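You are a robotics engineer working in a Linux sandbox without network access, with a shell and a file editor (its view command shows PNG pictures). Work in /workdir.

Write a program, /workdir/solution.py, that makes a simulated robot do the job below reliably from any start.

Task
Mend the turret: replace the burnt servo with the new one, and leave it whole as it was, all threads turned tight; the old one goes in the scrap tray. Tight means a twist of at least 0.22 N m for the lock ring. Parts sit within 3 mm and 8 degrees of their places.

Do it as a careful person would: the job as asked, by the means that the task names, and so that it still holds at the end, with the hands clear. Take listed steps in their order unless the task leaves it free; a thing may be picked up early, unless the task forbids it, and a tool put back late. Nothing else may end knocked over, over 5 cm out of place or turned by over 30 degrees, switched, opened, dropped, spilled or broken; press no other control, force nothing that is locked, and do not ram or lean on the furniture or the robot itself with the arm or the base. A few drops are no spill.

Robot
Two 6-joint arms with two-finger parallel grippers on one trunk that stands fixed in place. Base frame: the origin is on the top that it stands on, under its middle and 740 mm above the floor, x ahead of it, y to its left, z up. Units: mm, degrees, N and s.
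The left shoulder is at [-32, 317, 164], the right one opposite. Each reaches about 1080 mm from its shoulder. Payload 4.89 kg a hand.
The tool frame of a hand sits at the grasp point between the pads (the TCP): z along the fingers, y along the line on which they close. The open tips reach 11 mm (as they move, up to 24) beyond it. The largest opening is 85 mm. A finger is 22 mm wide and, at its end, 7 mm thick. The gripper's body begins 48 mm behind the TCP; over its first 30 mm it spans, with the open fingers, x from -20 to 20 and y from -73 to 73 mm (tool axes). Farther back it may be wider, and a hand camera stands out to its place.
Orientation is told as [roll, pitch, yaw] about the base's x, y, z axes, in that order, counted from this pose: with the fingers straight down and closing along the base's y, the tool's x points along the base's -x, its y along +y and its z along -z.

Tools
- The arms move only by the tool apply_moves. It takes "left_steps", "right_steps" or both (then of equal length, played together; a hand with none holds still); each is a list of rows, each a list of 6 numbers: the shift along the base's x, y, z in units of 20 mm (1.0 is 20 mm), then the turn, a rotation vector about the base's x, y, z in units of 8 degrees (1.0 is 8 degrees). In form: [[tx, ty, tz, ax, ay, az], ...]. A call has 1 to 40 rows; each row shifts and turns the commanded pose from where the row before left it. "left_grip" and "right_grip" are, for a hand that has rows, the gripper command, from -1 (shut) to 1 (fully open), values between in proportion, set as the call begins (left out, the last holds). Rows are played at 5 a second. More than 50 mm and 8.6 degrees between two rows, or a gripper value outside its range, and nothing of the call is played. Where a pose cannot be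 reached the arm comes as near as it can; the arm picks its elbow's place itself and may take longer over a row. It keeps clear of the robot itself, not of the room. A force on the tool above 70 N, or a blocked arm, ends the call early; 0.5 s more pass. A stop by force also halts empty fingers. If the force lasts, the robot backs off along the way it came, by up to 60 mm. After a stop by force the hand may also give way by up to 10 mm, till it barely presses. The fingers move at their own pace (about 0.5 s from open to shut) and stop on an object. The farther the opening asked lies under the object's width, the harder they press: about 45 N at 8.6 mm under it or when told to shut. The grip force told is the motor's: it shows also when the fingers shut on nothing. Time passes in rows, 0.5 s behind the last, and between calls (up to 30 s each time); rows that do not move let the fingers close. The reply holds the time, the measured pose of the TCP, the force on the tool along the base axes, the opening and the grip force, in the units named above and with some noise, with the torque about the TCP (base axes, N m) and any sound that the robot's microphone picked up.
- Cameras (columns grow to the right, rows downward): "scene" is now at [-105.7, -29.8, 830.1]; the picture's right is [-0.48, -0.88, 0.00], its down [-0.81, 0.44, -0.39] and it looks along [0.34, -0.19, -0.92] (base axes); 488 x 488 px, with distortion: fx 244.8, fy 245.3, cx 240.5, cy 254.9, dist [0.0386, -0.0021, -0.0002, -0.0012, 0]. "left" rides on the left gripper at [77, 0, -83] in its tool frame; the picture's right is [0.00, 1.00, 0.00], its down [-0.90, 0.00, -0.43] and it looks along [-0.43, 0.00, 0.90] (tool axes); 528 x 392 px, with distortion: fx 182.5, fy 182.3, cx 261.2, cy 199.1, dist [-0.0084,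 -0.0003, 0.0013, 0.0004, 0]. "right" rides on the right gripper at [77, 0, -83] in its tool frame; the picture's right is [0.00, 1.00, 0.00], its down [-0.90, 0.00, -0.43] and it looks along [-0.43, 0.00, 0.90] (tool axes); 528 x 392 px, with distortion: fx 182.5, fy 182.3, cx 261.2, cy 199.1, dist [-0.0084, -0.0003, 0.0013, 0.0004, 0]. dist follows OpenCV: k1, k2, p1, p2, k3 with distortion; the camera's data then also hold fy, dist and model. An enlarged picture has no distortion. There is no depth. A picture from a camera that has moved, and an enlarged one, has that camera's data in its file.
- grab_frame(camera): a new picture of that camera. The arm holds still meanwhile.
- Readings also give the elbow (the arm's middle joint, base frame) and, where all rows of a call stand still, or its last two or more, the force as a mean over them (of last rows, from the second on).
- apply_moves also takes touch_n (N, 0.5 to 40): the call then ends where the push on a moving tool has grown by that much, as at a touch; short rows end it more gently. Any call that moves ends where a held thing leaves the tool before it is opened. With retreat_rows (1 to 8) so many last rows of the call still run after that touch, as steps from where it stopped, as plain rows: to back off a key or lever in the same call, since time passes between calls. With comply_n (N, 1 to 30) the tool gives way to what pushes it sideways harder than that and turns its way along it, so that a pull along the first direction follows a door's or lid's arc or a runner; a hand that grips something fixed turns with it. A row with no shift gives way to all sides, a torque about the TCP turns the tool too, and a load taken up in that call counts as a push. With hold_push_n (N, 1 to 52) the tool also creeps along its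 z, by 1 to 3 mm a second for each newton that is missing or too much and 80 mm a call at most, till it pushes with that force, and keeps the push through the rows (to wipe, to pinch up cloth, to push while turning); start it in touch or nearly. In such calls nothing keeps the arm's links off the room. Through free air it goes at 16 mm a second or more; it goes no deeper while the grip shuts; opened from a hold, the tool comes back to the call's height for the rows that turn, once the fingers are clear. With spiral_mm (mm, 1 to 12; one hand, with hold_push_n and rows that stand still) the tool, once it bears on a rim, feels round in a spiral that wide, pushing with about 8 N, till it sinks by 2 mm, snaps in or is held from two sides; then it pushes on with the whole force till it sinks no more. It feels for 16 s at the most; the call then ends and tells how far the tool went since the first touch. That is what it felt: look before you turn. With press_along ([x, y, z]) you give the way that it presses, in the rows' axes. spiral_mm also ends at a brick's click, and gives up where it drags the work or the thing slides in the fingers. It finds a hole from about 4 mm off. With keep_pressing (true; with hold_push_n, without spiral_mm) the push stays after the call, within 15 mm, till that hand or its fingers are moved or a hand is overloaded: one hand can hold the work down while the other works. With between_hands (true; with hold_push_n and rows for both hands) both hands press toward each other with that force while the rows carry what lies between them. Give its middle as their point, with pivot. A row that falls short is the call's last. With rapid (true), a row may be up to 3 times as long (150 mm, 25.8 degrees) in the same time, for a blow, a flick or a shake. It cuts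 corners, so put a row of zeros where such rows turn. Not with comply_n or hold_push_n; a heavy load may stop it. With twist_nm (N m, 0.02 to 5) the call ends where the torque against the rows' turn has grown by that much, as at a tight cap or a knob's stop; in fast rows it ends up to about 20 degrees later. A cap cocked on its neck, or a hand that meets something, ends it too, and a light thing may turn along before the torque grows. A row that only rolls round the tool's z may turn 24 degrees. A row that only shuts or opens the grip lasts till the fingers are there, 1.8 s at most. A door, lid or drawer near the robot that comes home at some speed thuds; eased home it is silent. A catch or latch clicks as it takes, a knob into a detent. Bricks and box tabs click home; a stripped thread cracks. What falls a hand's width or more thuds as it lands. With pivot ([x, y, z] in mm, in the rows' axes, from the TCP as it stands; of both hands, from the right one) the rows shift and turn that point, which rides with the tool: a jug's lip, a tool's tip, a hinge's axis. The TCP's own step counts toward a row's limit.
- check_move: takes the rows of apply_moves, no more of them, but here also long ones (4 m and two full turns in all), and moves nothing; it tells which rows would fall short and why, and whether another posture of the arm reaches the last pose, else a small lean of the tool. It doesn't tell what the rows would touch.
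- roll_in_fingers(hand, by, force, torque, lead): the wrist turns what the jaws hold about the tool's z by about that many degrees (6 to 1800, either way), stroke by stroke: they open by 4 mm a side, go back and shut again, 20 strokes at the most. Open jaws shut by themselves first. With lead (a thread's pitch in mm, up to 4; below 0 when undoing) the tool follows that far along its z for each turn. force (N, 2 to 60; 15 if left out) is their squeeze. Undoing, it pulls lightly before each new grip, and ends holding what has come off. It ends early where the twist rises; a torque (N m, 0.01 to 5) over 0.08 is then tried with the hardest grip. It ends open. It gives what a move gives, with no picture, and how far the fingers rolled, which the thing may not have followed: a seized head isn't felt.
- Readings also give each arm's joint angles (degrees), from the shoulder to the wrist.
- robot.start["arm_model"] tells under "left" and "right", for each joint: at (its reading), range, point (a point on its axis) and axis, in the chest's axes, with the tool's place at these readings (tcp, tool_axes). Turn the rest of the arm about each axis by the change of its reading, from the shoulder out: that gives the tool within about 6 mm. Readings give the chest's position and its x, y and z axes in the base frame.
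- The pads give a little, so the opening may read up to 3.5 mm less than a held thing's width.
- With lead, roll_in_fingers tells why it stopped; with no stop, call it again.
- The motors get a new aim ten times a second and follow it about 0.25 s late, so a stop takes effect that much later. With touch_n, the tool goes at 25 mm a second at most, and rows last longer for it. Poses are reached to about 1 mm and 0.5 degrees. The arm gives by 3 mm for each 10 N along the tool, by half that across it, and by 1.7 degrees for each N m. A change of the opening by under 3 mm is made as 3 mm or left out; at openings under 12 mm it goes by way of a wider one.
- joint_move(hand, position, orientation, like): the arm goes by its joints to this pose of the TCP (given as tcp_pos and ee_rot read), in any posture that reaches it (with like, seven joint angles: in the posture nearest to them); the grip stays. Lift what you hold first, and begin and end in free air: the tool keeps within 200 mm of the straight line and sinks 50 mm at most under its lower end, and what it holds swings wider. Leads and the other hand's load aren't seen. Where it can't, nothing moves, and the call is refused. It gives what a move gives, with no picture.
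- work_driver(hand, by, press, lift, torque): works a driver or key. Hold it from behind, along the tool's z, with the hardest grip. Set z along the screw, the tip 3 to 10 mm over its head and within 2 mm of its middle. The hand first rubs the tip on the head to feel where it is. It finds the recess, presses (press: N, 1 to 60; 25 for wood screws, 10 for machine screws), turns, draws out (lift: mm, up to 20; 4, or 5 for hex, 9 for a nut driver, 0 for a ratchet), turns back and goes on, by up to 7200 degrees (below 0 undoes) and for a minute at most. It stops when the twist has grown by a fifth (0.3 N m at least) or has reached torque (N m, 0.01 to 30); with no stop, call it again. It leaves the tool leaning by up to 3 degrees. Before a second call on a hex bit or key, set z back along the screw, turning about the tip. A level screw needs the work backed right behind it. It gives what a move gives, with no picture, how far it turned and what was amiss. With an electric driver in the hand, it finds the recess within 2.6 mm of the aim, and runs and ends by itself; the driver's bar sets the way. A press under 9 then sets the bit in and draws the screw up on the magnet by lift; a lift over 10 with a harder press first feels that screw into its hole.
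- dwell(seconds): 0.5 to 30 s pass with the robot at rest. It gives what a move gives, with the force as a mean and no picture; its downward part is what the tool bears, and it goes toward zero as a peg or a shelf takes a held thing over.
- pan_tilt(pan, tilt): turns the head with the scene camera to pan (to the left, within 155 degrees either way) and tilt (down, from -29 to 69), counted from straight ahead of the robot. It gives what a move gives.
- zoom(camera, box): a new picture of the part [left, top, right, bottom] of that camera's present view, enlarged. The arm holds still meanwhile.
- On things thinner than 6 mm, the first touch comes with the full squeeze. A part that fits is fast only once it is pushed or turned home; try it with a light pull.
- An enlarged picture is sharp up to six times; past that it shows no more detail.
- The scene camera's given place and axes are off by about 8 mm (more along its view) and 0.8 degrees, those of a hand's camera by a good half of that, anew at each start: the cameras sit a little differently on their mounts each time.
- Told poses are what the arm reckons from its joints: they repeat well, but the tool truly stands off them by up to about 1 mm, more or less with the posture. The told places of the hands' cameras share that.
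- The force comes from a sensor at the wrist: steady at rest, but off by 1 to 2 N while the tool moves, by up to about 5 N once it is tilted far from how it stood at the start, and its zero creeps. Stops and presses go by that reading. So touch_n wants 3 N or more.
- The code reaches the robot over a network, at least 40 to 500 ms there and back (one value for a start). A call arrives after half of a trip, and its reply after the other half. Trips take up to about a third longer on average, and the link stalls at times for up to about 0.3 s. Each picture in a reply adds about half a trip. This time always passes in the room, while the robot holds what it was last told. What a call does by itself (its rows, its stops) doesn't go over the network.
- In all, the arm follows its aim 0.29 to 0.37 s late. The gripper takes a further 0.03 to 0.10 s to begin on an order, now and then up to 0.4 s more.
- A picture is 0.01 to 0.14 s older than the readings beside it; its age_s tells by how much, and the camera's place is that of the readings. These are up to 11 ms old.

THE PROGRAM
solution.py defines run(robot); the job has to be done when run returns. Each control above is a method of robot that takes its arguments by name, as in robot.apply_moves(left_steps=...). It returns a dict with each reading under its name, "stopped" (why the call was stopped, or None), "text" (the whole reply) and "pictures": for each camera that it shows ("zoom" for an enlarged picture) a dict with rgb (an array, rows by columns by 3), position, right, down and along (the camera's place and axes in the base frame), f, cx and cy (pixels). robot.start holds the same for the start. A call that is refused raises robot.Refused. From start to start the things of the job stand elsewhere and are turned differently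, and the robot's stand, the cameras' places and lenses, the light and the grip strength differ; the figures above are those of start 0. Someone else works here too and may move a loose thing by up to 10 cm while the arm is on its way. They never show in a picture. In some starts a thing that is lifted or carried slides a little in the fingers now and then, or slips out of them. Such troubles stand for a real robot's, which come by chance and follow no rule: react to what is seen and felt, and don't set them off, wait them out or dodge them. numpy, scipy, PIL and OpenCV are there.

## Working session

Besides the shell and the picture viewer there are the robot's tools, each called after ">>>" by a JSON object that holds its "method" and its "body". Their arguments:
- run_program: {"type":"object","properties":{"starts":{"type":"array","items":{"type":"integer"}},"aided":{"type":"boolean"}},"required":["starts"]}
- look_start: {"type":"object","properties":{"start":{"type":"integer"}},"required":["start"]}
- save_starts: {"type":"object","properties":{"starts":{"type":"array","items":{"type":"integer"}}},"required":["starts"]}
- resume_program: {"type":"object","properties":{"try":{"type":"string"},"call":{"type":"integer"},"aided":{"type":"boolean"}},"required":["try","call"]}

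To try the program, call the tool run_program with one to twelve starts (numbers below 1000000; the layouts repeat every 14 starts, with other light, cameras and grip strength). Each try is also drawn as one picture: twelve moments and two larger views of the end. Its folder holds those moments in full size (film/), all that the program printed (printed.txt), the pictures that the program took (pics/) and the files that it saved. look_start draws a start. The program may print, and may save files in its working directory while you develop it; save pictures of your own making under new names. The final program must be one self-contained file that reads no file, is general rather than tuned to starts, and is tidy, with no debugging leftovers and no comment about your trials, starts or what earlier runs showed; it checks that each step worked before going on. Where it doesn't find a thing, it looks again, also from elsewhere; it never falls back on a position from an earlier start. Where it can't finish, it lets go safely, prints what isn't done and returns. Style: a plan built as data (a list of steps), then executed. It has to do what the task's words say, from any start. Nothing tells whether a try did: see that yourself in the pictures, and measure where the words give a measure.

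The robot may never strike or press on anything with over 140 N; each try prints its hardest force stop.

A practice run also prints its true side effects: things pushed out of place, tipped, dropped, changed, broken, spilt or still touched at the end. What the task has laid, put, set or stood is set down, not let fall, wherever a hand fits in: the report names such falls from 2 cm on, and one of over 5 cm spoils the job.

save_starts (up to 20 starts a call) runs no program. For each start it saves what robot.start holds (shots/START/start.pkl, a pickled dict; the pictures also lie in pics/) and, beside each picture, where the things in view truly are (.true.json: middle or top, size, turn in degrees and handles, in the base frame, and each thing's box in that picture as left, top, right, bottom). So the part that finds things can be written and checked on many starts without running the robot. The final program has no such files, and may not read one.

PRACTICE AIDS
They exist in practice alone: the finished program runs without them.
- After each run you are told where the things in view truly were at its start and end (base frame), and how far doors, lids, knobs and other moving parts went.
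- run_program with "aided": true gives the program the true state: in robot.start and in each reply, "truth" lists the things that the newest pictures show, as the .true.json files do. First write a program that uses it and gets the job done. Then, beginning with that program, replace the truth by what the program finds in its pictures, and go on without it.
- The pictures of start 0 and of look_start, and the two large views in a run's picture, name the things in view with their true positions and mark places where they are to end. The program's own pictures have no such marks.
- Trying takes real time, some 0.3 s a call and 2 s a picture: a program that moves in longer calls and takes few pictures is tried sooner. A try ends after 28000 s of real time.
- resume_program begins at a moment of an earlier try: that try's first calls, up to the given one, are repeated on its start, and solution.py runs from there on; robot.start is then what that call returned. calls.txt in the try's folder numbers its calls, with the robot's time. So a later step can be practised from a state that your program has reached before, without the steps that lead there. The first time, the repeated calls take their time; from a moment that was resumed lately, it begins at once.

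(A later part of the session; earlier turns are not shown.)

```bash
cd /workdir && sed -n 380,730p dev/src/3_job.py
```

```text
        """The part's pose in the tool frame, once the fingers have centred it and laid it flat on the pads."""
        relative = inv(self.arm.pose) @ pose
        if part is not RING:
            axis = max(relative[:3, :3].T, key=lambda axis: abs(axis[1]))
            flat = Rotation.align_vectors([Y], [axis * np.sign(axis[1])])[0].as_rotvec(degrees=True)
            relative = nudge(relative, np.array([0, 0, 0, *flat]), part.middle)
        across = apply(relative, part.points)[:, 1]
        return frame(-(across.max() + across.min()) / 2 * Y) @ relative

    def hold(self, part, in_hand, tilt=0):
        self.held, self.in_hand, self.held_tilt = part, in_hand, tilt

    def look_in_hand(self):
        """Measures how far the upright part has slid in the fingers."""
        part, pose = self.held, self.arm.pose @ self.in_hand
        view = self.close_view(part.centre(pose), part.size)
        fit = max((refine([view], part, frame(-slide * Z) @ pose, (0.5, 0.5, 8, 1, 1, 0.3)) for slide in (0, 4, 8)),
                  key=lambda fit: fit.quality)
        if fit.quality < GOOD_FIT - 0.1 or not is_upright(fit.pose):
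            raise Setback(f"the {part.name} has shifted in the fingers")
        self.in_hand = inv(view.tool) @ frame(part.centre(fit.pose) - part.centre(pose)) @ pose

    def resting_pose(self, spot, level, yaws, tilt):
        """A tool pose within reach at which the held part rests over a spot, on that level."""
        for yaw in yaws:
            tool = tool_pose(np.zeros(3), yaw, tilt)
            pose = tool @ self.in_hand
            tool = frame([*(spot - self.held.centre(pose))[:2], level - self.held.bottom(pose)]) @ tool
            if self.arm.reaches(at_height(tool, tool[2, 3] + 60), tool):
                return tool
        raise Setback(f"the place for the {self.held.name} is out of reach")

    def carry_over(self, tool):
        """Lifts the held part clear of all that is near its way, and carries it to above a tool pose."""
        part, ends = self.held, [self.arm.pose, tool]
        way = np.linspace(*(part.centre(end @ self.in_hand)[:2] for end in ends), 12)
        level = 16 + max([PLATE_TOP] + [corners[:, 2].max() for corners in self.obstacles()
                                        if gap_to(corners, way).min() < 100])
        height = level + max(end[2, 3] - part.bottom(end @ self.in_hand) for end in ends)
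        self.arm.rise_to(height, 10)
        self.arm.move(at_height(tool, height), 20)

    def set_down(self, tool):
        """Lowers the held part till it stands, lets go, and looks how it lies."""
        part, pose = self.held, tool @ self.in_hand
        if self.arm.sink_to(tool[2, 3] + 16, 6, pace=5):
            self.blocked.append(tool)
            raise Setback(f"something lies where the {part.name} was to go")
        if not self.arm.sink_to(tool[2, 3] - 10, 4):
            raise Setback(f"the {part.name} found nothing to stand on")
        self.let_go()
        self.arm.rise_to(HOVER)
        self.note(part, pose)
        if not (is_upright(pose) and self.still_there(part)):
            self.where.pop(part, None)
            self.examine(part, pose)
        self.locate(part)

    def put_on(self, spot, yaws=ANY_YAW, tilt=None):
        tool = self.resting_pose(spot, MAT_LEVEL / 2, yaws, self.held_tilt if tilt is None else tilt)
        self.carry_over(tool)
        self.set_down(tool)

    def let_go(self):
        self.last_place[self.held] = self.held.centre(self.arm.pose @ self.in_hand)
        self.held = None
        self.arm.open_to(self.arm.opening + 14)

    def stand_up(self, part):
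        """Turns a part that has fallen over upright again, by up to a quarter turn at a time."""
        spot, yaw = self.free_lane(part)
        for _ in range(6):
            pose = self.locate(part)
            if is_upright(pose):
                return
            tumble = tumbling_grasp(part, pose, yaw)
            if abs(wrap(yaw - tumble.yaw)) < 20 and norm((part.centre(pose) - spot)[:2]) < 45:
                self.pick(part, tumble)
                self.put_on(spot, [yaw], tumble.then_tilt)
            else:
                grasp = self.choose_grasp(part, lambda grasp: self.strain(spot, grasp.yaw + yaw - tumble.yaw))
                self.pick(part, grasp)
                self.put_on(spot, [grasp.yaw + yaw - tumble.yaw, *ANY_YAW])
        raise Setback(f"the {part.name} will not stand up")

    def pick_for_seat(self, part):
        """Takes the part upright and straight from above; where it lies badly for that, it is moved first."""
        seat = self.seats[part]
        if not is_upright(self.locate(part)):
            self.stand_up(part)

        def cost_at_seat(grasp):
            if part is RING:
                return 0
            yaw = grasp.yaw + heading(seat[:3, 0]) - heading(self.where[part][:3, 0])
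            return self.strain(self.middle, yaw) + 8 * (toward(yaw) @ seat[:3, :3] @ part.front > 0)

        for _ in range(3):
            grasp = self.choose_grasp(part, cost_at_seat)
            if grasp.tilt == 0 and by_the_sides(part, self.where[part], grasp):
                return self.pick(part, grasp)
            spot = self.free_spot()
            self.pick(part, grasp)
            self.put_on(spot)
        raise Setback(f"the {part.name} cannot be taken from above")

    def recover(self):
        """Sets down whatever is in the fingers, opens them and lifts the hand clear."""
        if self.held and self.arm.held_width:
            with contextlib.suppress(Setback, self.robot.Refused):
                self.put_on(self.free_spot())
        if self.held:
            self.arm.held_width = None
            if self.arm.opening > 4:
                self.arm.sink_to(0, 4, pace=3)
            self.let_go()
        elif self.arm.is_shut:
            self.arm.open_to(self.arm.opening + 14)
        self.arm.rise_to(HOVER)


# ---------------------------------------------------------------- the job

STROKE_WRIST, RING_OPENING = 140.0, 72.0
SNUG, TIGHT_ENOUGH, TIGHT = 0.15, 0.32, 0.45  # N m


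class Job(Handler):
    """The steps. Each begins from whatever state it finds, so that it can be tried again."""

    def clear_idle_arm(self):
        self.idle_arm.swing_back()

    def spot_head(self):
        """Looks from above at whatever has the ring's colour, till the head is seen standing over it."""
        for view in self.lookouts(self.middle):
            for lead in self.leads(view, RING, BOSS_TOP)[:2]:
                views = itertools.islice(self.lookouts(lead * [1, 1, 0]), 3)
                head = self.confirm(HEAD, views, lambda _: [lead + 25 * Z], lambda _: [SEAT_LEVEL[HEAD]])
                if head is not None and is_upright(head):
                    return frame([*head[:2, 3], SEAT_LEVEL[HEAD]], turn(Z, heading(head[:3, 0])))
        raise Setback("the turret is nowhere to be seen")

    def find_turret(self):
        """Measures the turret from all round, and notes how its parts sit on it."""
        head, views = self.spot_head(), []
        self.arm.move(tool_pose(head[:3, 3] + 150 * Z, 0), within=8)
        for yaw, ahead, height in ((90, 40, 92), (-90, 40, 92), (0, 40, 92), (0, 0, 79)):
            self.arm.move(tool_pose(head[:3, 3] + ahead * toward(yaw) + height * Z, yaw))
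            views.append(self.close_view(head[:3, 3], 80))
        self.mounting, head, ring = calibrate(views, self.mounting, head)
        self.middle = ring[:3, 3] * [1, 1, 0]
        shaft = max((head[:3, :3] @ way for way in (X, Y, -X, -Y)), key=lambda way: way @ (head - ring)[:3, 3])
        mount = frame(self.middle, turn(Z, heading(shaft)))
        self.seats = {HEAD: head, RING: ring, NEW: frame(SEAT_LEVEL[NEW] * Z) @ mount}
        for part, pose in ((MOUNT, mount), (HEAD, head), (RING, ring), (BURNT, self.seats[NEW])):
            self.note(part, pose)

    def in_tray(self, part):
        pose = self.locate(part)
        x, y, _ = apply(inv(self.locate(TRAY)), part.centre(pose))
        return abs(x) < 48 and abs(y) < 33 and part.bottom(pose) < TRAY_FLOOR + 6

    def on_thread(self):
        pose = self.locate(RING)
        return (is_upright(pose) and self.off_axis(pose[:3, 3]) < 3
                and SEAT_LEVEL[RING] - 3 < pose[2, 3] < SEAT_LEVEL[RING] + THREAD_LENGTH + 3)

    def take_off(self, part):
        """Takes the part off the turret and sets it down on a free spot."""
        if self.off_axis(part.centre(self.locate(part))) > 100 and not self.in_tray(part):
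            return
        spot = self.free_spot()
        if part is RING and self.on_thread():
            self.unscrew()
        else:
            self.pick(part, self.choose_grasp(part))
        self.put_on(spot)

    def grip_ring(self, level, wrist):
        """Winds the open hand to a wrist angle over the ring, which stands at that level, and grips it."""
        self.note(RING, frame(self.middle + level * Z))
        pose = self.where[RING]
        if self.off_axis(self.arm.pose[:3, 3]) > 3 or self.arm.pose[2, 3] > BOSS_TOP + 30:
            tool = grasp_pose(RING, pose, Grasp(self.arm.yaw_for(self.middle, wrist), 0))
            self.arm.travel(at_height(tool, HOVER), opening=RING_OPENING)
            self.lower_fingers(RING, tool)
        else:
            self.arm.open_to(RING_OPENING)
            self.arm.spin(wrist - self.arm.wrist)
        self.arm.move(grasp_pose(RING, pose, Grasp(tool_angles(self.arm.pose)[0], 0)), 3, within=1)
        self.arm.tare()
        del self.where[RING]
        self.arm.close_on(width_across(RING, pose, Grasp(0, 0)))
        return self.as_gripped(RING, pose)

    def unscrew(self):
        """Turns the ring back, with a light pull, till the pull meets nothing. Ends holding it."""
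        level = max(self.where[RING][2, 3], SEAT_LEVEL[RING])
        for _ in range(7):
            in_hand = self.grip_ring(level, -STROKE_WRIST)
            self.arm.spin(0, rise=2)
            rise = THREAD_PITCH * 2 * STROKE_WRIST / 360
            if self.arm.spin(2 * STROKE_WRIST, rise):
                raise Setback("the lock ring will not turn")
            if self.arm.pull < 2.5:
                self.arm.spin(0, rise=2.5)
                if self.arm.pull < 2.5:
                    return self.hold(RING, in_hand)
            level = min(level + rise, SEAT_LEVEL[RING] + THREAD_LENGTH)
        raise Setback("the lock ring does not come off")

    def scrap(self, part):
        """Sets the part down in the middle of the tray."""
        if self.in_tray(part):
            return
        seated = agree(part, self.seats[NEW], self.where[part], 6, 10)
        if seated:
            self.note(part, self.seats[NEW])
        self.pick(part, self.choose_grasp(part), look=not seated)
        for _ in range(4):
            tray = self.locate(TRAY)
            yaws = [heading(tray[:3, 0]) + side for side in (90, -90)]
            yaws.sort(key=lambda yaw: abs(wrap(yaw - tool_angles(self.arm.pose)[0])))
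            tool = self.resting_pose(tray[:3, 3], TRAY_FLOOR, yaws, self.held_tilt)
            self.carry_over(tool)
            if self.still_there(TRAY):
                self.set_down(tool)
                break
        if self.held or not self.in_tray(part):
            raise Setback(f"the {part.name} is not in the tray")

    def insert(self, part, level, yaws):
        """Lowers the held part over its seat till it is down on that level, feeling for the way in if it catches."""
        spot = part.centre(self.seats[part])
        self.carry_over(self.resting_pose(spot, level, yaws, 0))
        height = self.arm.pose[2, 3]
        for _ in range(3):
            self.look_in_hand()
            tool = self.resting_pose(spot, level, yaws, 0)
            self.arm.move(at_height(tool, height), 3, within=0.5)
            self.arm.sink_to(tool[2, 3] - 6, 6)
            if self.arm.pose[2, 3] > tool[2, 3] + 2.5:
                self.arm.feel_round()
            if self.arm.pose[2, 3] <= tool[2, 3] + 2.5:
                return
            self.arm.rise_to(height, 5)
        raise Setback(f"the {part.name} does not go into its place")

    def fit(self, part):
        """Puts the part on its seat, the way round that it was."""
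        self.locate(part)
        if not self.on_its_seat(part):
            self.pick_for_seat(part)
            self.insert(part, SEAT_LEVEL[part], [tool_angles(self.seats[part] @ inv(self.in_hand))[0]])
            self.let_go()
        self.inspect_seat(part)

    def screw_on(self, part):
        """Puts the ring on its thread, runs it down and tightens it."""
        if self.on_thread():
            level = self.where[part][2, 3]
            self.grip_ring(level, STROKE_WRIST)
        else:
            level = SEAT_LEVEL[part] + THREAD_LENGTH
            self.pick_for_seat(part)
            self.insert(part, level, [self.arm.yaw_for(self.middle, STROKE_WRIST)])
            self.last_place[part], self.held = self.middle, None
        for _ in range(7):
            self.arm.spin(0, rise=-1.5)
            wrist = self.arm.wrist
            snug = self.arm.spin(-2 * STROKE_WRIST, -THREAD_PITCH * 2 * STROKE_WRIST / 360, twist_nm=SNUG)
            level = max(level - THREAD_PITCH * (wrist - self.arm.wrist) / 360, SEAT_LEVEL[part])
            if snug:
                break
            self.grip_ring(level, STROKE_WRIST)
        else:
            raise Setback("the lock ring turns without taking hold")
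        if level > SEAT_LEVEL[part] + THREAD_PITCH:
            self.note(part, frame(self.middle + level * Z))
            self.unscrew()
            raise Setback("the lock ring binds before it is down")
        self.tighten()
        self.arm.open_to(RING_OPENING)
        self.inspect_seat(part)

    def tighten(self):
        """Turns the snug ring on in small steps, till the twist that it bears at rest is well over what is asked."""
        self.grip_ring(SEAT_LEVEL[RING], 0)
        twists = []
        while len(twists) < 70:
            self.arm.spin(-1.2)
            twists.append(self.arm.twist)
            if twists[-1] >= TIGHT or sum(twist >= TIGHT_ENOUGH for twist in twists) >= 16:
                return
        raise Setback("the lock ring does not get tight")

    def check_tray(self, part):
        """Looks once more that the part lies in the tray, and puts it back there if it does not."""
        self.arm.rise_to(200)
        self.arm.move(tool_pose(self.locate(TRAY)[:3, 3] + 40 * X + 200 * Z, 0), within=8)
        for thing in (TRAY, part):
            self.locate(thing)
            self.still_there(thing)
        self.scrap(part)

    def withdraw(self):
        self.arm.rise_to(260)


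Step = namedtuple("Step", "purpose action parts", defaults=((),))
PLAN = [
    Step("swing the idle arm out of the way", Job.clear_idle_arm),
    Step("find the turret", Job.find_turret),
    Step("find the new servo", Job.locate, (NEW,)),
    Step("find the scrap tray", Job.locate, (TRAY,)),
    Step("take the head off", Job.take_off, (HEAD,)),
    Step("unscrew the lock ring", Job.take_off, (RING,)),
    Step("put the burnt servo in the scrap tray", Job.scrap, (BURNT,)),
    Step("put the new servo in", Job.fit, (NEW,)),
    Step("screw the lock ring on tight", Job.screw_on, (RING,)),
    Step("put the head back on", Job.fit, (HEAD,)),
    Step("see that the burnt servo still lies in the tray", Job.check_tray, (BURNT,)),
    Step("draw the hand back", Job.withdraw),
]
ATTEMPTS = 8


def carry_out(job, step):
    for _ in range(ATTEMPTS):
        try:
            step.action(job, *step.parts)
            return True
        except (Setback, job.robot.Refused) as trouble:
            print(f"{step.purpose}: {trouble}")
            with contextlib.suppress(Setback, job.robot.Refused):
                job.recover()
    return False


def run(robot):
    job = Job(robot)
    for done, step in enumerate(PLAN):
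        if not carry_out(job, step):
            print("Not done: " + "; ".join(step.purpose for step in PLAN[done:]) + ".")
            return
    print("The turret is mended.")
```

```bash
cd /workdir && cat dev/debug.py dev/faults.py dev/build.sh dev/ed.py dev/show.py
```

```text
# ================= dev only
import pickle, time, traceback
np.set_printoptions(precision=1, suppress=True, linewidth=200)
LOG, TRUTH, J = [], {}, []
def now(): return '%5.0f' % J[0].arm.reading['time']
def take_truth(r):
    t = r.get('truth') or []
    if isinstance(t, dict): t = t.get('things', t)
    for x in t:
        if x['name'] in ('new servo', 'burnt servo', 'scanner head', 'lock ring', 'red scrap tray'):
            TRUTH[x['name'].replace('red ', '')] = x
def err(part, pose):
    t = TRUTH.get(part.name)
    if not t: return ''
    c = apply(pose, part.middle - (1.7 * X if part is HEAD else 0))
    return 'err %s tyaw %s ttilt %s' % (c - t['centre'], t['yaw'], t['tilt'])
def desc(part, pose): return '%s %s yaw %.0f up %s' % (part.name, part.centre(pose), heading(pose[:3, 0]), (pose[2, :3] * 10).round() / 10)
class Spy:
    def __init__(s, r): s.r = r
    def __getattr__(s, n):
        a = getattr(s.r, n)
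        if n in ('start', 'Refused'): return a
        def call(**kw):
            r = a(**kw); take_truth(r)
            if n == 'apply_moves' and (kw.get('spiral_mm') or r['stopped'] and not any(k in r['stopped'] for k in ('as much as was asked', 'torque grew'))):
                print(now(), '   STOP', [l for l in r['text'].split('\n') if not l.startswith(('time', 'left_', 'right_', 'chest', 'head pan'))], r['left_wrist_force'], r['left_tcp_pos'])
            if 'sound' in r['text']: print(now(), '   SOUND', [l for l in r['text'].split('\n') if 'sound' in l])
            return r
        return call
def wrap_method(cls, name, after):
    f = getattr(cls, name)
    def g(s, *a, **k):
        r = f(s, *a, **k); after(s, r, *a, **k); return r
    setattr(cls, name, g)
def keep_view(s, v, reply, name):
    p = dict(reply['pictures'][name]); p['rgb'] = cv2.imencode('.png', p['rgb'])[1]
    v.n = len(LOG); LOG.append(dict(pic=p, tool=v.tool, w=s.arm.opening, mount=s.mounting, truth=dict(TRUTH), fits=[]))
wrap_method(Scout, 'view_of', keep_view)
_rec, _ref = recognise, refine
DEPTH = [0]
def recognise(views, part, *a, **k):
    DEPTH[0] += 1; f = _rec(views, part, *a, **k); DEPTH[0] -= 1
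    for v in views: LOG[v.n]['fits'].append((part.name, f.pose, f.quality)); LOG[v.n]['group'] = [w.n for w in views]
    return f
def refine(views, part, *a, **k):
    f = _ref(views, part, *a, **k)
    if not DEPTH[0]:
        for v in views: LOG[v.n]['fits'].append((part.name, f.pose, f.quality))
    return f
def lastq(): return '#%d q%s' % (len(LOG) - 1, [round(float(f[2]), 2) for f in LOG[-1]['fits']])
wrap_method(Scout, 'sight', lambda s, r, part, place, levels, *a: print(now(), '  sight', lastq(), part.name + ' none at %s' % place if r is None else desc(part, r) + ' ' + err(part, r)))
def known(s, part): return desc(part, s.where[part]) + ' ' + err(part, s.where[part]) if part in s.where else part.name + ' UNKNOWN'
wrap_method(Scout, 'examine', lambda s, r, part, pose: print(now(), '  EXAM', LOG[-1].get('group'), lastq(), known(s, part)))
wrap_method(Scout, 'still_there', lambda s, r, part: print(now(), '  still', lastq(), known(s, part)))
wrap_method(Handler, 'draw_out', lambda s, r, part: print(now(), '  DRAWN OUT', s.arm.read('tcp_pos')))
wrap_method(Handler, 'pick', lambda s, r, part, grasp, **k: print(now(), ' PICK', lastq(), part.name, np.array([wrap(grasp.yaw), grasp.tilt], float), 'w', s.arm.opening, err(part, s.arm.pose @ s.in_hand)))
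wrap_method(Handler, 'look_in_hand', lambda s, r: print(now(), '  inhand', lastq(), s.held.centre(s.in_hand), err(s.held, s.arm.pose @ s.in_hand)))
wrap_method(Handler, 'free_spot', lambda s, r: print(now(), '  spot', r))
wrap_method(Handler, 'free_lane', lambda s, r, part: print(now(), '  lane', r))
wrap_method(Scout, 'inspect_seat', lambda s, r, part: print(now(), ' SEATED', lastq(), (s.where[part] - s.seats[part])[:3, 3], err(part, s.where[part])))
wrap_method(Job, 'insert', lambda s, r, part, level, yaws: print(now(), '  inserted gap %.1f' % (part.bottom(s.arm.pose @ s.in_hand) - level), s.arm.read('wrist_force'), TRUTH.get(part.name, {}).get('centre')))
wrap_method(Job, 'find_turret', lambda s, r: print(now(), ' TURRET', s.middle, desc(HEAD, s.seats[HEAD]), err(HEAD, s.seats[HEAD]), err(RING, s.seats[RING])))
wrap_method(Arm, 'spin', lambda s, r, degrees, *a, **k: degrees == -1.2 and print('%.2f' % s.twist, end=' ') or abs(degrees) > 100 and s.is_shut and print(now(), '  stroke', r, 'wrist', s.wrist, 'z %.1f pull %.1f twist %.2f' % (s.pose[2, 3], s.pull, s.twist), 'F', s.read('wrist_force'), TRUTH.get('lock ring', {}).get('centre')))
wrap_method(Job, 'tighten', lambda s, r: print())
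_init = Job.__init__
def _new_init(s, robot): _init(s, robot); J.append(s)
Job.__init__ = _new_init
_carry_out = carry_out
def carry_out(job, step):
    print(now(), '==', step.purpose); return _carry_out(job, step)
ATTEMPTS = 3
_run = run
def run(robot):
    t = time.time(); take_truth(robot.start)
    try: _run(Spy(robot))
    except Exception: print(traceback.format_exc())
    pickle.dump(LOG, open('log.pkl', 'wb')); print('real %.0f' % (time.time() - t), now())

# ================= dev only: dropped parts
import zlib
ATTEMPTS = 6
F = dict(armed=False, rng=None, now=False, P=0.8, tilt=0.0)
_co = carry_out
def carry_out(job, step):
    if F['rng'] is None: F['rng'] = np.random.default_rng(zlib.crc32(job.robot.start['pictures']['left']['rgb'].tobytes()))
    F['armed'] = F['rng'].random() < F['P']
    ok = _co(job, step); pickle.dump(LOG, open('log.pkl', 'wb')); return ok
_carry = Handler.carry_over
def carry_over(s, tool):
    F['now'], F['armed'] = F['armed'], False
    try: _carry(s, tool)
    finally: F['now'] = False
Handler.carry_over = carry_over
_move = Arm.move
def move(s, tool, pace=30.0, **k):
    if F['now'] and norm((tool - s.pose)[:2, 3]) > 5:
        F['now'] = False
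        rows = rows_through(s.way_to(tool, pace)); n = int(F['rng'].integers(0, len(rows) + 1)); w = s.opening
        name = J[0].held.name
        if n: s.play(rows[:n])
        r = s.robot.apply_moves(left_steps=(rows[n:n + 3] or [STILL]) + [STILL], left_grip=min(w + 14, 85) / 42.5 - 1)
        r = s.robot.apply_moves(left_steps=[STILL] * 4, left_grip=-1); s.reading.update(r)
        s.robot.grab_frame(camera='left'); t = TRUTH[name]
        print(now(), '!! DROP', name, n, 'of', len(rows), 'tcp', s.read('tcp_pos'), '->', t['centre'], 'yaw', t['yaw'], 'tilt', t['tilt'])
        s.play([STILL])
    return _move(s, tool, pace, **k)
Arm.move = move
#!/bin/bash
cd /workdir; cat dev/src/1_vision.py dev/src/2_arm.py dev/src/3_job.py > dev/clean.py
cat dev/clean.py "$@" > solution.py; python -c "import ast;ast.parse(open('solution.py').read())"; python -m pyflakes dev/clean.py 2>/dev/null; wc dev/clean.py
def sub(f, a, b, n=1):
    s=open(f).read(); assert s.count(a)>=1, a
    if n==1: assert s.count(a)==1, (a, s.count(a))
    open(f,'w').write(s.replace(a,b))
def between(f, a, b, new):
    s=open(f).read(); assert s.count(a)==1,(a,s.count(a)); i=s.index(a); j=s.index(b,i+1)
    open(f,'w').write(s[:i]+new+s[j:])
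V,A,J=['/workdir/dev/src/'+x for x in ('1_vision.py','2_arm.py','3_job.py')]
"""usage: show.py RUN n n n ...   draws logged views with their best fit"""
import sys; __n=__name__; __name__='x'
exec(open('dev/t1.py').read())
def logged(run):
    L=pickle.load(open(glob.glob('runs/%s*/log.pkl'%run)[0],'rb'))
    for d in L: d['pic']['rgb']=cv2.imdecode(d['pic']['rgb'],1)
    return L
def lview(d): return View(d['pic'],d['mount'],d['tool'],d['w'])
if __n=='__main__':
    L=logged(sys.argv[1]); ims=[];lab=[]
    for n in sys.argv[2:]:
        d=L[int(n)]; v=lview(d)
        if d['fits']:
            name,pose,q=max(d['fits'],key=lambda f:f[2]); ims.append(overlay(v,PART[name],pose)); lab.append('%s %s %.2f'%(n,name,q))
        else: ims.append(v.rgb); lab.append(n)
    sheet(ims,min(4,len(ims)),w=400,labels=lab)
```

```bash
cd /workdir && dev/build.sh dev/debug.py dev/faults.py
```

```text
 1336  7583 64562 dev/clean.py
```

>>> {"method": "run_program", "body": {"starts": [0,10,11,12], "aided": true}}

```text
start 0: the program ran to its end; ended at 983 s after 592 calls; force stops 1, the hardest at 70 N; side effects: none; picture: runs/025_start0/film.png
truly, at the start (base frame, mm): new servo middle [164.0, -328.0, 24.0], turned 107.0 degrees; scanner head middle [233.0, -313.0, 75.0], turned -90.0 degrees; lock ring middle [235.0, -305.0, 42.0], turned -90.0 degrees; burnt servo middle [235.0, -305.0, 44.0], turned -90.0 degrees; scrap tray top [169.0, -118.0, 4.0], turned -113.0 degrees; leaflet middle [557.0, -404.0, 133.0], turned -92.0 degrees; red-topped wall middle [372.0, 104.0, 23.0], turned -90.0 degrees; red-topped wall middle [326.0, 104.0, 23.0], turned -90.0 degrees; green-topped wall middle [280.0, 104.0, 23.0], turned -90.0 degrees; red-topped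 wall middle [234.0, 104.0, 23.0], turned -90.0 degrees; red-topped wall middle [188.0, 104.0, 23.0], turned -90.0 degrees; red scrap tray middle [169.0, -118.0, 13.0], turned -113.0 degrees
truly, at the end (base frame, mm): 
tyaw 107.0 ttilt 0
  806  PICK #121 q[0.85, 0.86] new servo [0.2 0. ] w 46.0 err [119.7 150.8 -16.4] tyaw 107.0 ttilt 0
  827   EXAM [122, 123] #123 q[0.81] new servo [447.8 -78.1   6.4] yaw -141 up [-0.  1.  0.] err [283.8 249.9 -17.6] tyaw 107.0 ttilt 0
  836   still #124 q[0.95] new servo [448.2 -77.9   6.9] yaw -141 up [-0.  1.  0.] err [284.2 250.1 -17.1] tyaw 107.0 ttilt 0
  844  PICK #125 q[0.77, 0.7] new servo [-51.  -29.9] w 46.0 err [284.2 250.6 -16.1] tyaw 107.0 ttilt 0
  845    STOP ["left joints allow a turn about the tool's z of: [170.0, -180.0]", 'the left wrist leant on something, up to 32 N', 'stops so far: 3, the hardest at 70 N', 'stopped in row 13 (left hand): the arm was blocked (hand on something outside); the commanded pose is now the measured one'] [0.0, 2.4, -0.9] [459.4, -93.0, 58.6]
put the new servo in: the arm met something on its way
  849   spot [311.  -84.9   0. ]
  881   EXAM [126, 127, 128] #128 q[0.78] new servo [311.6 -86.1   7.1] yaw -90 up [0. 1. 0.] err [147.6 241.9 -16.9] tyaw 107.0 ttilt 0
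  891   lane (array([447. , -76.9,   0. ]), np.float64(-52.42381852154148))
  898   still #130 q[0.64] new servo [311.4 -86.4   7.9] yaw -90 up [0. 1. 0.] err [147.4 241.6 -16.1] tyaw 107.0 ttilt 0
  907  PICK #131 q[0.63, 0.81] new servo [90.4  0. ] w 43.6 err [147.9 242.1 -16.8] tyaw 107.0 ttilt 0
  929   EXAM [132, 133] #133 q[0.83] new servo [446.7 -77.7   6.7] yaw -142 up [-0.  1.  0.] err [282.7 250.3 -17.3] tyaw 107.0 ttilt 0
  937   still #134 q[0.92] new servo [446.9 -77.7   6.9] yaw -142 up [-0.  1.  0.] err [282.9 250.3 -17.1] tyaw 107.0 ttilt 0
  946  PICK #135 q[0.8, 0.69] new servo [-51.8 -29.9] w 46.0 err [282.7 250.6 -16.4] tyaw 107.0 ttilt 0
  951    STOP ["left joints allow a turn about the tool's z of: [170.0, -180.0]", 'the left wrist leant on something, up to 80 N', 'hardest press of base, trunk or arm so far: 80 N', 'stops so far: 4, the hardest at 70 N', 'stopped in row 2 (left hand): the arm was blocked (hand on something outside); the commanded pose is now the measured one'] [-0.2, 2.2, -1.6] [459.6, -94.1, 64.1]
put the new servo in: the arm met something on its way
  952   spot [ 287.  -172.9    0. ]
  983   EXAM [136, 137, 138] #138 q[0.81] new servo [ 287.3 -173.5    7.1] yaw -90 up [0. 1. 0.] err [123.3 154.5 -16.9] tyaw 107.0 ttilt 0
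Not done: put the new servo in; screw the lock ring on tight; put the head back on; see that the burnt servo still lies in the tray; draw the hand back.
real 1189   983

start 10: the program ran to its end; ended at 846 s after 454 calls; force stops 0; side effects: none; picture: runs/025_start10/film.png
truly, at the start (base frame, mm): new servo middle [356.0, -416.0, 24.0], turned 10.0 degrees; scanner head middle [233.0, -313.0, 75.0], turned -90.0 degrees; lock ring middle [235.0, -305.0, 42.0], turned -90.0 degrees; burnt servo middle [235.0, -305.0, 44.0], turned -90.0 degrees; scrap tray top [235.0, -127.0, 4.0], turned -126.0 degrees; leaflet middle [558.0, -377.0, 133.0], turned -91.0 degrees; red-topped wall middle [372.0, 104.0, 23.0], turned -90.0 degrees; red-topped wall middle [326.0, 104.0, 23.0], turned -90.0 degrees; red scrap tray middle [235.0, -127.0, 13.0], turned -126.0 degrees; green-topped wall middle [280.0, 104.0, 23.0], turned -90.0 degrees; red-topped wall middle [234.0, 104.0, 23.0], turned -90.0 degrees; red-topped wall middle [188.0, 104.0, 23.0], turned -90.0 degrees
truly, at the end (base frame, mm): new servo middle [235.0, -305.0, 44.0], turned -90.0 degrees; scanner head middle [233.0, -313.0, 75.0], turned -90.0 degrees; lock ring middle [235.0, -305.0, 43.0], turned -50.0 degrees; burnt servo middle [234.0, -130.0, 26.0], turned -36.0 degrees; scrap tray top [235.0, -127.0, 4.0], turned -126.0 degrees; red scrap tray middle [235.0, -127.0, 13.0], turned -126.0 degrees; green-topped wall middle [280.0, 104.0, 23.0], turned -90.0 degrees; red-topped wall middle [234.0, 104.0, 23.0], turned -90.0 degrees; red-topped wall middle [326.0, 104.0, 23.0], turned -90.0 degrees; red-topped wall middle [188.0, 104.0, 23.0], turned -90.0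 degrees; red-topped wall middle [372.0, 104.0, 23.0], turned -90.0 degrees; leaflet middle [558.0, -377.0, 133.0], turned -91.0 degrees
 q[0.79, 0.79, 0.79] [0.1 0.1 0.6] err [-0.3 -0.   0.7] tyaw -50.0 ttilt 0
  597 == put the head back on
  603   lane (array([ 382.6, -169.1,    0. ]), np.float64(-94.4640544375624))
  610   still #61 q[0.8] scanner head [ 352.6 -304.5   16.5] yaw -174 up [-0.  0. -1.] err [ 0.3 -0.4 -2.5] tyaw -85.0 ttilt 180
  620  PICK #62 q[0.82, 0.82] scanner head [5.2 0. ] w 47.9 err [ 0.2 -0.4 -2.1] tyaw -85.0 ttilt 180
  653   EXAM [63, 64, 65] #65 q[0.64] scanner head [ 383.5 -168.4   14.9] yaw -95 up [-0. -0. -1.] err [-0.3  0.3 -2.1] tyaw -6.0 ttilt 180
  671   still #66 q[0.81] scanner head [ 382.7 -169.6   14.7] yaw -95 up [-0. -0. -1.] err [-1.1 -0.9 -2.3] tyaw -6.0 ttilt 180
  683  PICK #67 q[0.67, 0.89] scanner head [-95.4 -30. ] w 47.9 err [ 0.2 -0.1 -1. ] tyaw -5.0 ttilt 180
  716   EXAM [68, 69, 70] #70 q[0.69] scanner head [ 382.8 -170.6   11.9] yaw 43 up [-1. -0.  0.] err [-0.2  0.4 -1.4] tyaw -5.0 ttilt 90
  730   still #71 q[0.88] scanner head [ 382.6 -171.2   12. ] yaw 43 up [-1. -0.  0.] err [-0.4 -0.2 -1.3] tyaw -5.0 ttilt 90
  740  PICK #72 q[0.77, 0.85] scanner head [-94.3 -29.9] w 47.9 err [-0.2 -0.2 -1.2] tyaw -4.0 ttilt 90
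  757   still #73 q[0.77] scanner head [ 383.6 -169.2   16.6] yaw 86 up [0. 0. 1.] err [ 0.5  1.1 -0.4] tyaw -4.0 ttilt 0
  767   spot [ 354.6 -293.1    0. ]
  774   still #75 q[0.81] scanner head [ 383.3 -169.9   16.4] yaw 86 up [0. 0. 1.] err [ 0.2  0.4 -0.6] tyaw -4.0 ttilt 0
  784  PICK #76 q[0.75, 0.94] scanner head [ 86. -12.] w 48.3 err [-0.5 -0.8 -0. ] tyaw -4.0 ttilt 1
  801   still #77 q[0.91] scanner head [ 356.2 -293.6   18.6] yaw 0 up [0. 0. 1.] err [ 0.5 -0.6 -0.4] tyaw -90.0 ttilt 0
  805   still #78 q[0.73] scanner head [ 355.6 -293.7   18.2] yaw 0 up [0. 0. 1.] err [-0.1 -0.7 -0.8] tyaw -90.0 ttilt 0
  816  PICK #79 q[0.86, 0.94] scanner head [0. 0.] w 48.3 err [-0.2 -0.2  0. ] tyaw -90.0 ttilt 2
  822   inhand #80 q[0.95, 0.95, 0.14] [-0.3  0.3 12.1] err [-0.1  0.4 -0. ] tyaw -90.0 ttilt 2
  832   inserted gap -0.4 [-0.9 -0.8  2.1] [233.0, -313.0, 75.0]
  838  SEATED #82 q[0.83, 0.83, 0.84] [-0.  -0.3 -0.7] err [ 0.1 -0.3 -0.7] tyaw -90.0 ttilt 0
  838 == see that the burnt servo still lies in the tray
  843   still #83 q[1.0] scrap tray [ 234.8 -127.9   10.9] yaw 54 up [0. 0. 1.] err [-0.2 -0.9 -2.1] tyaw -126.0 ttilt 0
  843   still #84 q[0.97] burnt servo [ 233.9 -130.6   24. ] yaw -35 up [0. 0. 1.] err [-0.1 -0.6 -2. ] tyaw -36.0 ttilt 0
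  843 == draw the hand back
The turret is mended.
real 987   846

start 11: the program ran to its end; ended at 1545 s after 774 calls; force stops 0; side effects: none; picture: runs/025_start11/film.png
truly, at the start (base frame, mm): new servo middle [250.0, -412.0, 24.0], turned 3.0 degrees; scanner head middle [283.0, -263.0, 75.0], turned -90.0 degrees; lock ring middle [285.0, -255.0, 42.0], turned -90.0 degrees; burnt servo middle [285.0, -255.0, 44.0], turned -90.0 degrees; scrap tray top [255.0, -93.0, 4.0], turned -81.0 degrees; red scrap tray middle [255.0, -93.0, 13.0], turned -81.0 degrees; leaflet middle [599.0, -333.0, 133.0], turned -91.0 degrees; red-topped wall middle [376.0, 154.0, 23.0], turned -90.0 degrees; red-topped wall middle [422.0, 154.0, 23.0], turned -90.0 degrees; green-topped wall middle [330.0, 154.0, 23.0], turned -90.0 degrees; red-topped wall middle [284.0, 154.0, 23.0], turned -90.0 degrees; red-topped wall middle [238.0, 154.0, 23.0], turned -90.0 degrees
truly, at the end (base frame, mm): new servo middle [285.0, -255.0, 44.0], turned -90.0 degrees; scanner head middle [284.0, -263.0, 75.0], turned -90.0 degrees; lock ring middle [285.0, -255.0, 43.0], turned -20.0 degrees; burnt servo middle [258.0, -96.0, 12.0], turned 99.0 degrees; scrap tray top [254.0, -90.0, 4.0], turned -81.0 degrees; red scrap tray middle [254.0, -90.0, 13.0], turned -81.0 degrees; red-topped wall middle [284.0, 154.0, 23.0], turned -90.0 degrees; green-topped wall middle [330.0, 154.0, 23.0], turned -90.0 degrees; red-topped wall middle [238.0, 154.0, 23.0], turned -90.0 degrees; red-topped wall middle [376.0, 154.0, 23.0], turned -90.0 degrees; red-topped wall middle [422.0, 154.0, 23.0], turned -90.0 degrees; leaflet middle [606.0, -335.0, 133.0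], turned -92.0 degrees
ed gap -0.5 [ 0.2 -0.4  1.2] [285.0, -255.0, 44.0]
 1312  SEATED #173 q[0.89, 0.89, 0.89] [ 0.3 -0.  -0.2] err [ 0.1 -0.3  0.3] tyaw -90.0 ttilt 0
 1312 == screw the lock ring on tight
 1319   still #174 q[0.92] lock ring [ 396.7 -123.3    7.2] yaw 5 up [0. 0. 1.] err [-0.3 -0.3  0.2] tyaw -99.0 ttilt 0
 1330  PICK #175 q[0.94, 0.93] lock ring [0. 0.] w 58.0 err [-0.3  0.  -0.3] tyaw -99.0 ttilt 0
 1337   inhand #176 q[0.88, 0.88, 0.88] [-0.2  0.2 15.5] err [-0.8 -0.1 -0.4] tyaw -19.0 ttilt 0
 1350   inserted gap -0.0 [0.1 0.  0.7] [285.0, -255.0, 50.0]
 1358   stroke False wrist -139.0 z 63.4 pull -6.6 twist 0.04 F [0.2 4.2 6.5] [285.0, -255.0, 48.0]
 1382   stroke False wrist -140.2 z 60.7 pull -5.8 twist 0.05 F [-2.6  3.5  6. ] [285.0, -255.0, 46.0]
 1403   stroke False wrist -139.9 z 58.8 pull -4.8 twist 0.03 F [-1.   1.5  4.9] [285.0, -255.0, 44.0]
 1423   stroke True wrist -93.2 z 57.8 pull -1.0 twist -0.25 F [0.  0.5 1. ] [285.0, -255.0, 43.0]
0.23 0.23 0.24 0.26 0.26 0.26 0.26 0.24 0.26 0.81 
 1455  SEATED #178 q[0.78, 0.78, 0.77] [-0.2  0.3  0.3] err [-0.4  0.   0.4] tyaw -20.0 ttilt 0
 1455 == put the head back on
 1463   still #179 q[0.49] scanner head UNKNOWN
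put the head back on: the scanner head lies otherwise than it did
 1463   sight #181 q[0.64, 1.0] scanner head [ 341.9 -378.6   18.6] yaw -1 up [-0.1  0.   1. ] err [-0.8  0.4 -0.2] tyaw -91.0 ttilt 0
 1474   sight #183 q[0.7] scanner head [ 342.  -380.5   18. ] yaw -1 up [0. 0. 1.] err [-0.7 -1.4 -1. ] tyaw -91.0 ttilt 0
 1491   EXAM [184, 185, 186] #186 q[0.44] scanner head [ 342.  -380.5   18. ] yaw -1 up [0. 0. 1.] err [-0.7 -1.4 -1. ] tyaw -91.0 ttilt 0
 1501   still #187 q[0.72] scanner head [ 343.1 -378.6   18.3] yaw -1 up [0. 0. 1.] err [ 0.4  0.4 -0.7] tyaw -91.0 ttilt 0
 1512  PICK #188 q[0.84, 0.93] scanner head [-1.4  0. ] w 48.1 err [0.2 0.4 0.3] tyaw -91.0 ttilt 0
 1518   inhand #189 q[0.97, 0.97, 0.06] [-0.   0.1 12.3] err [ 0.1 -0.1 -0.3] tyaw -90.0 ttilt 1
 1529   inserted gap -0.1 [-0.9  0.4  0.6] [284.0, -263.0, 75.0]
 1536  SEATED #191 q[0.72, 0.72, 0.72] [ 0.7 -0.4 -0.6] err [ 0.  -0.6 -0.6] tyaw -90.0 ttilt 0
 1536 == see that the burnt servo still lies in the tray
 1542   still #192 q[0.97] scrap tray [254.  -90.1  11.3] yaw 99 up [0. 0. 1.] err [-0.  -0.1 -1.7] tyaw -81.0 ttilt 0
 1542   still #193 q[0.86] burnt servo [258.1 -96.    9.2] yaw 99 up [ 0. -1.  0.] err [ 0.1  0.  -2.8] tyaw 99.0 ttilt 90
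 1542 == draw the hand back
The turret is mended.
real 1861  1545

start 12: the program ran to its end; ended at 1026 s after 499 calls; force stops 0; side effects: none; picture: runs/025_start12/film.png
truly, at the start (base frame, mm): new servo middle [421.0, -306.0, 24.0], turned 50.0 degrees; scanner head middle [283.0, -313.0, 75.0], turned -90.0 degrees; lock ring middle [285.0, -305.0, 42.0], turned -90.0 degrees; scrap tray top [195.0, -159.0, 4.0], turned -70.0 degrees; leaflet middle [610.0, -378.0, 133.0], turned -89.0 degrees; red-topped wall middle [422.0, 104.0, 23.0], turned -90.0 degrees; red-topped wall middle [376.0, 104.0, 23.0], turned -90.0 degrees; green-topped wall middle [330.0, 104.0, 23.0], turned -90.0 degrees; leaflet middle [587.0, 330.0, 133.0], turned -90.0 degrees; red-topped wall middle [284.0, 104.0, 23.0], turned -90.0 degrees
truly, at the end (base frame, mm): new servo middle [285.0, -305.0, 44.0], turned -90.0 degrees; scanner head middle [284.0, -313.0, 75.0], turned -90.0 degrees; lock ring middle [285.0, -305.0, 43.0], turned -42.0 degrees; burnt servo middle [194.0, -161.0, 26.0], turned -160.0 degrees; scrap tray top [195.0, -159.0, 4.0], turned -70.0 degrees; red scrap tray middle [195.0, -159.0, 13.0], turned -70.0 degrees; red-topped wall middle [238.0, 104.0, 23.0], turned -90.0 degrees; red-topped wall middle [284.0, 104.0, 23.0], turned -90.0 degrees; green-topped wall middle [330.0, 104.0, 23.0], turned -90.0 degrees; red-topped wall middle [376.0, 104.0, 23.0], turned -90.0 degrees; red-topped wall middle [422.0, 104.0, 23.0], turned -90.0 degrees
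y([ 384.4, -149.6,    0. ]), np.float64(-78.81992672512924))
  782   still #77 q[0.67] scanner head [ 286.2 -137.5   14.5] yaw -127 up [1. 0. 0.] err [-0.8 -0.5 -2.2] tyaw 162.0 ttilt 90
  793  PICK #78 q[0.66, 0.65] scanner head [72.2  0. ] w 48.0 err [-0.3 -1.  -0.6] tyaw 162.0 ttilt 90
  802 !! DROP scanner head 3 of 5 tcp [ 384.7 -149.8   91.7] -> [301.0, -141.0, 24.0] yaw 81.0 tilt 90
put the head back on: the part slipped out of the fingers
  808   sight #80 q[0.82] scanner head [ 298.4 -141.2   23.6] yaw 174 up [0. 1. 0.] err [-0.9 -0.4 -0.4] tyaw 81.0 ttilt 90
  818   sight #82 q[0.85] scanner head [ 298.2 -141.6   24.8] yaw 174 up [0. 1. 0.] err [-1.1 -0.8  0.8] tyaw 81.0 ttilt 90
  838   EXAM [83, 84, 85] #85 q[0.79] scanner head [ 298.8 -141.    23. ] yaw 174 up [-0.  1.  0.] err [-0.5 -0.1 -1. ] tyaw 81.0 ttilt 90
  854   lane (array([ 392.4, -109.6,    0. ]), np.float64(-78.81992672512924))
  864   still #87 q[0.86] scanner head [ 298.8 -141.1   23.3] yaw 173 up [-0.  1.  0.] err [-0.5 -0.3 -0.7] tyaw 81.0 ttilt 90
  876  PICK #88 q[0.84, 0.85] scanner head [84.4  0. ] w 28.8 err [-0.7 -0.4  0.2] tyaw 167.0 ttilt 90
  914   EXAM [89, 90, 91] #91 q[0.68] scanner head [ 392.4 -110.1   22.5] yaw -169 up [-0.  1.  0.] err [ 0.1 -0.8 -1.4] tyaw 118.0 ttilt 90
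  932   still #92 q[0.96] scanner head [ 392.6 -111.    21.7] yaw -168 up [-0.  1.  0.] err [ 0.3 -1.7 -2.2] tyaw 118.0 ttilt 90
  948  PICK #93 q[0.9, 0.98] scanner head [-78.6 -29.9] w 28.8 err [-0.3 -0.3 -0.3] tyaw -163.0 ttilt 90
  964   still #94 q[0.85] scanner head [ 392.9 -109.9   17.5] yaw -169 up [0. 0. 1.] err [-0.4  0.4  0.5] tyaw 101.0 ttilt 0
  972   still #95 q[0.76] scanner head [ 392.7 -110.8   16.2] yaw -169 up [0. 0. 1.] err [-0.6 -0.5 -0.8] tyaw 101.0 ttilt 0
  986  PICK #96 q[0.78, 0.89] scanner head [11.1  0. ] w 48.0 err [-0.4 -0.2  0.1] tyaw 101.0 ttilt 0
  997   inhand #97 q[0.99, 0.99, 0.99] [ 0.5  0.  13.4] err [-1.2 -0.6  0.6] tyaw -90.0 ttilt 0
 1005   inserted gap 0.1 [-0.4  0.   0.5] [284.0, -313.0, 75.0]
 1013  SEATED #99 q[0.89, 0.89, 0.89] [-1.3  0.  -0.5] err [-2.4 -0.5 -0.5] tyaw -90.0 ttilt 0
 1013 == see that the burnt servo still lies in the tray
 1022   still #100 q[0.99] scrap tray [ 193.7 -160.    11. ] yaw 110 up [0. 0. 1.] err [-1.3 -1.  -2. ] tyaw -70.0 ttilt 0
 1022   still #101 q[0.9] burnt servo [ 193.6 -161.3   23.7] yaw -160 up [0. 0. 1.] err [-0.4 -0.3 -2.3] tyaw -160.0 ttilt 0
 1022 == draw the hand back
The turret is mended.
real 1151  1026
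```

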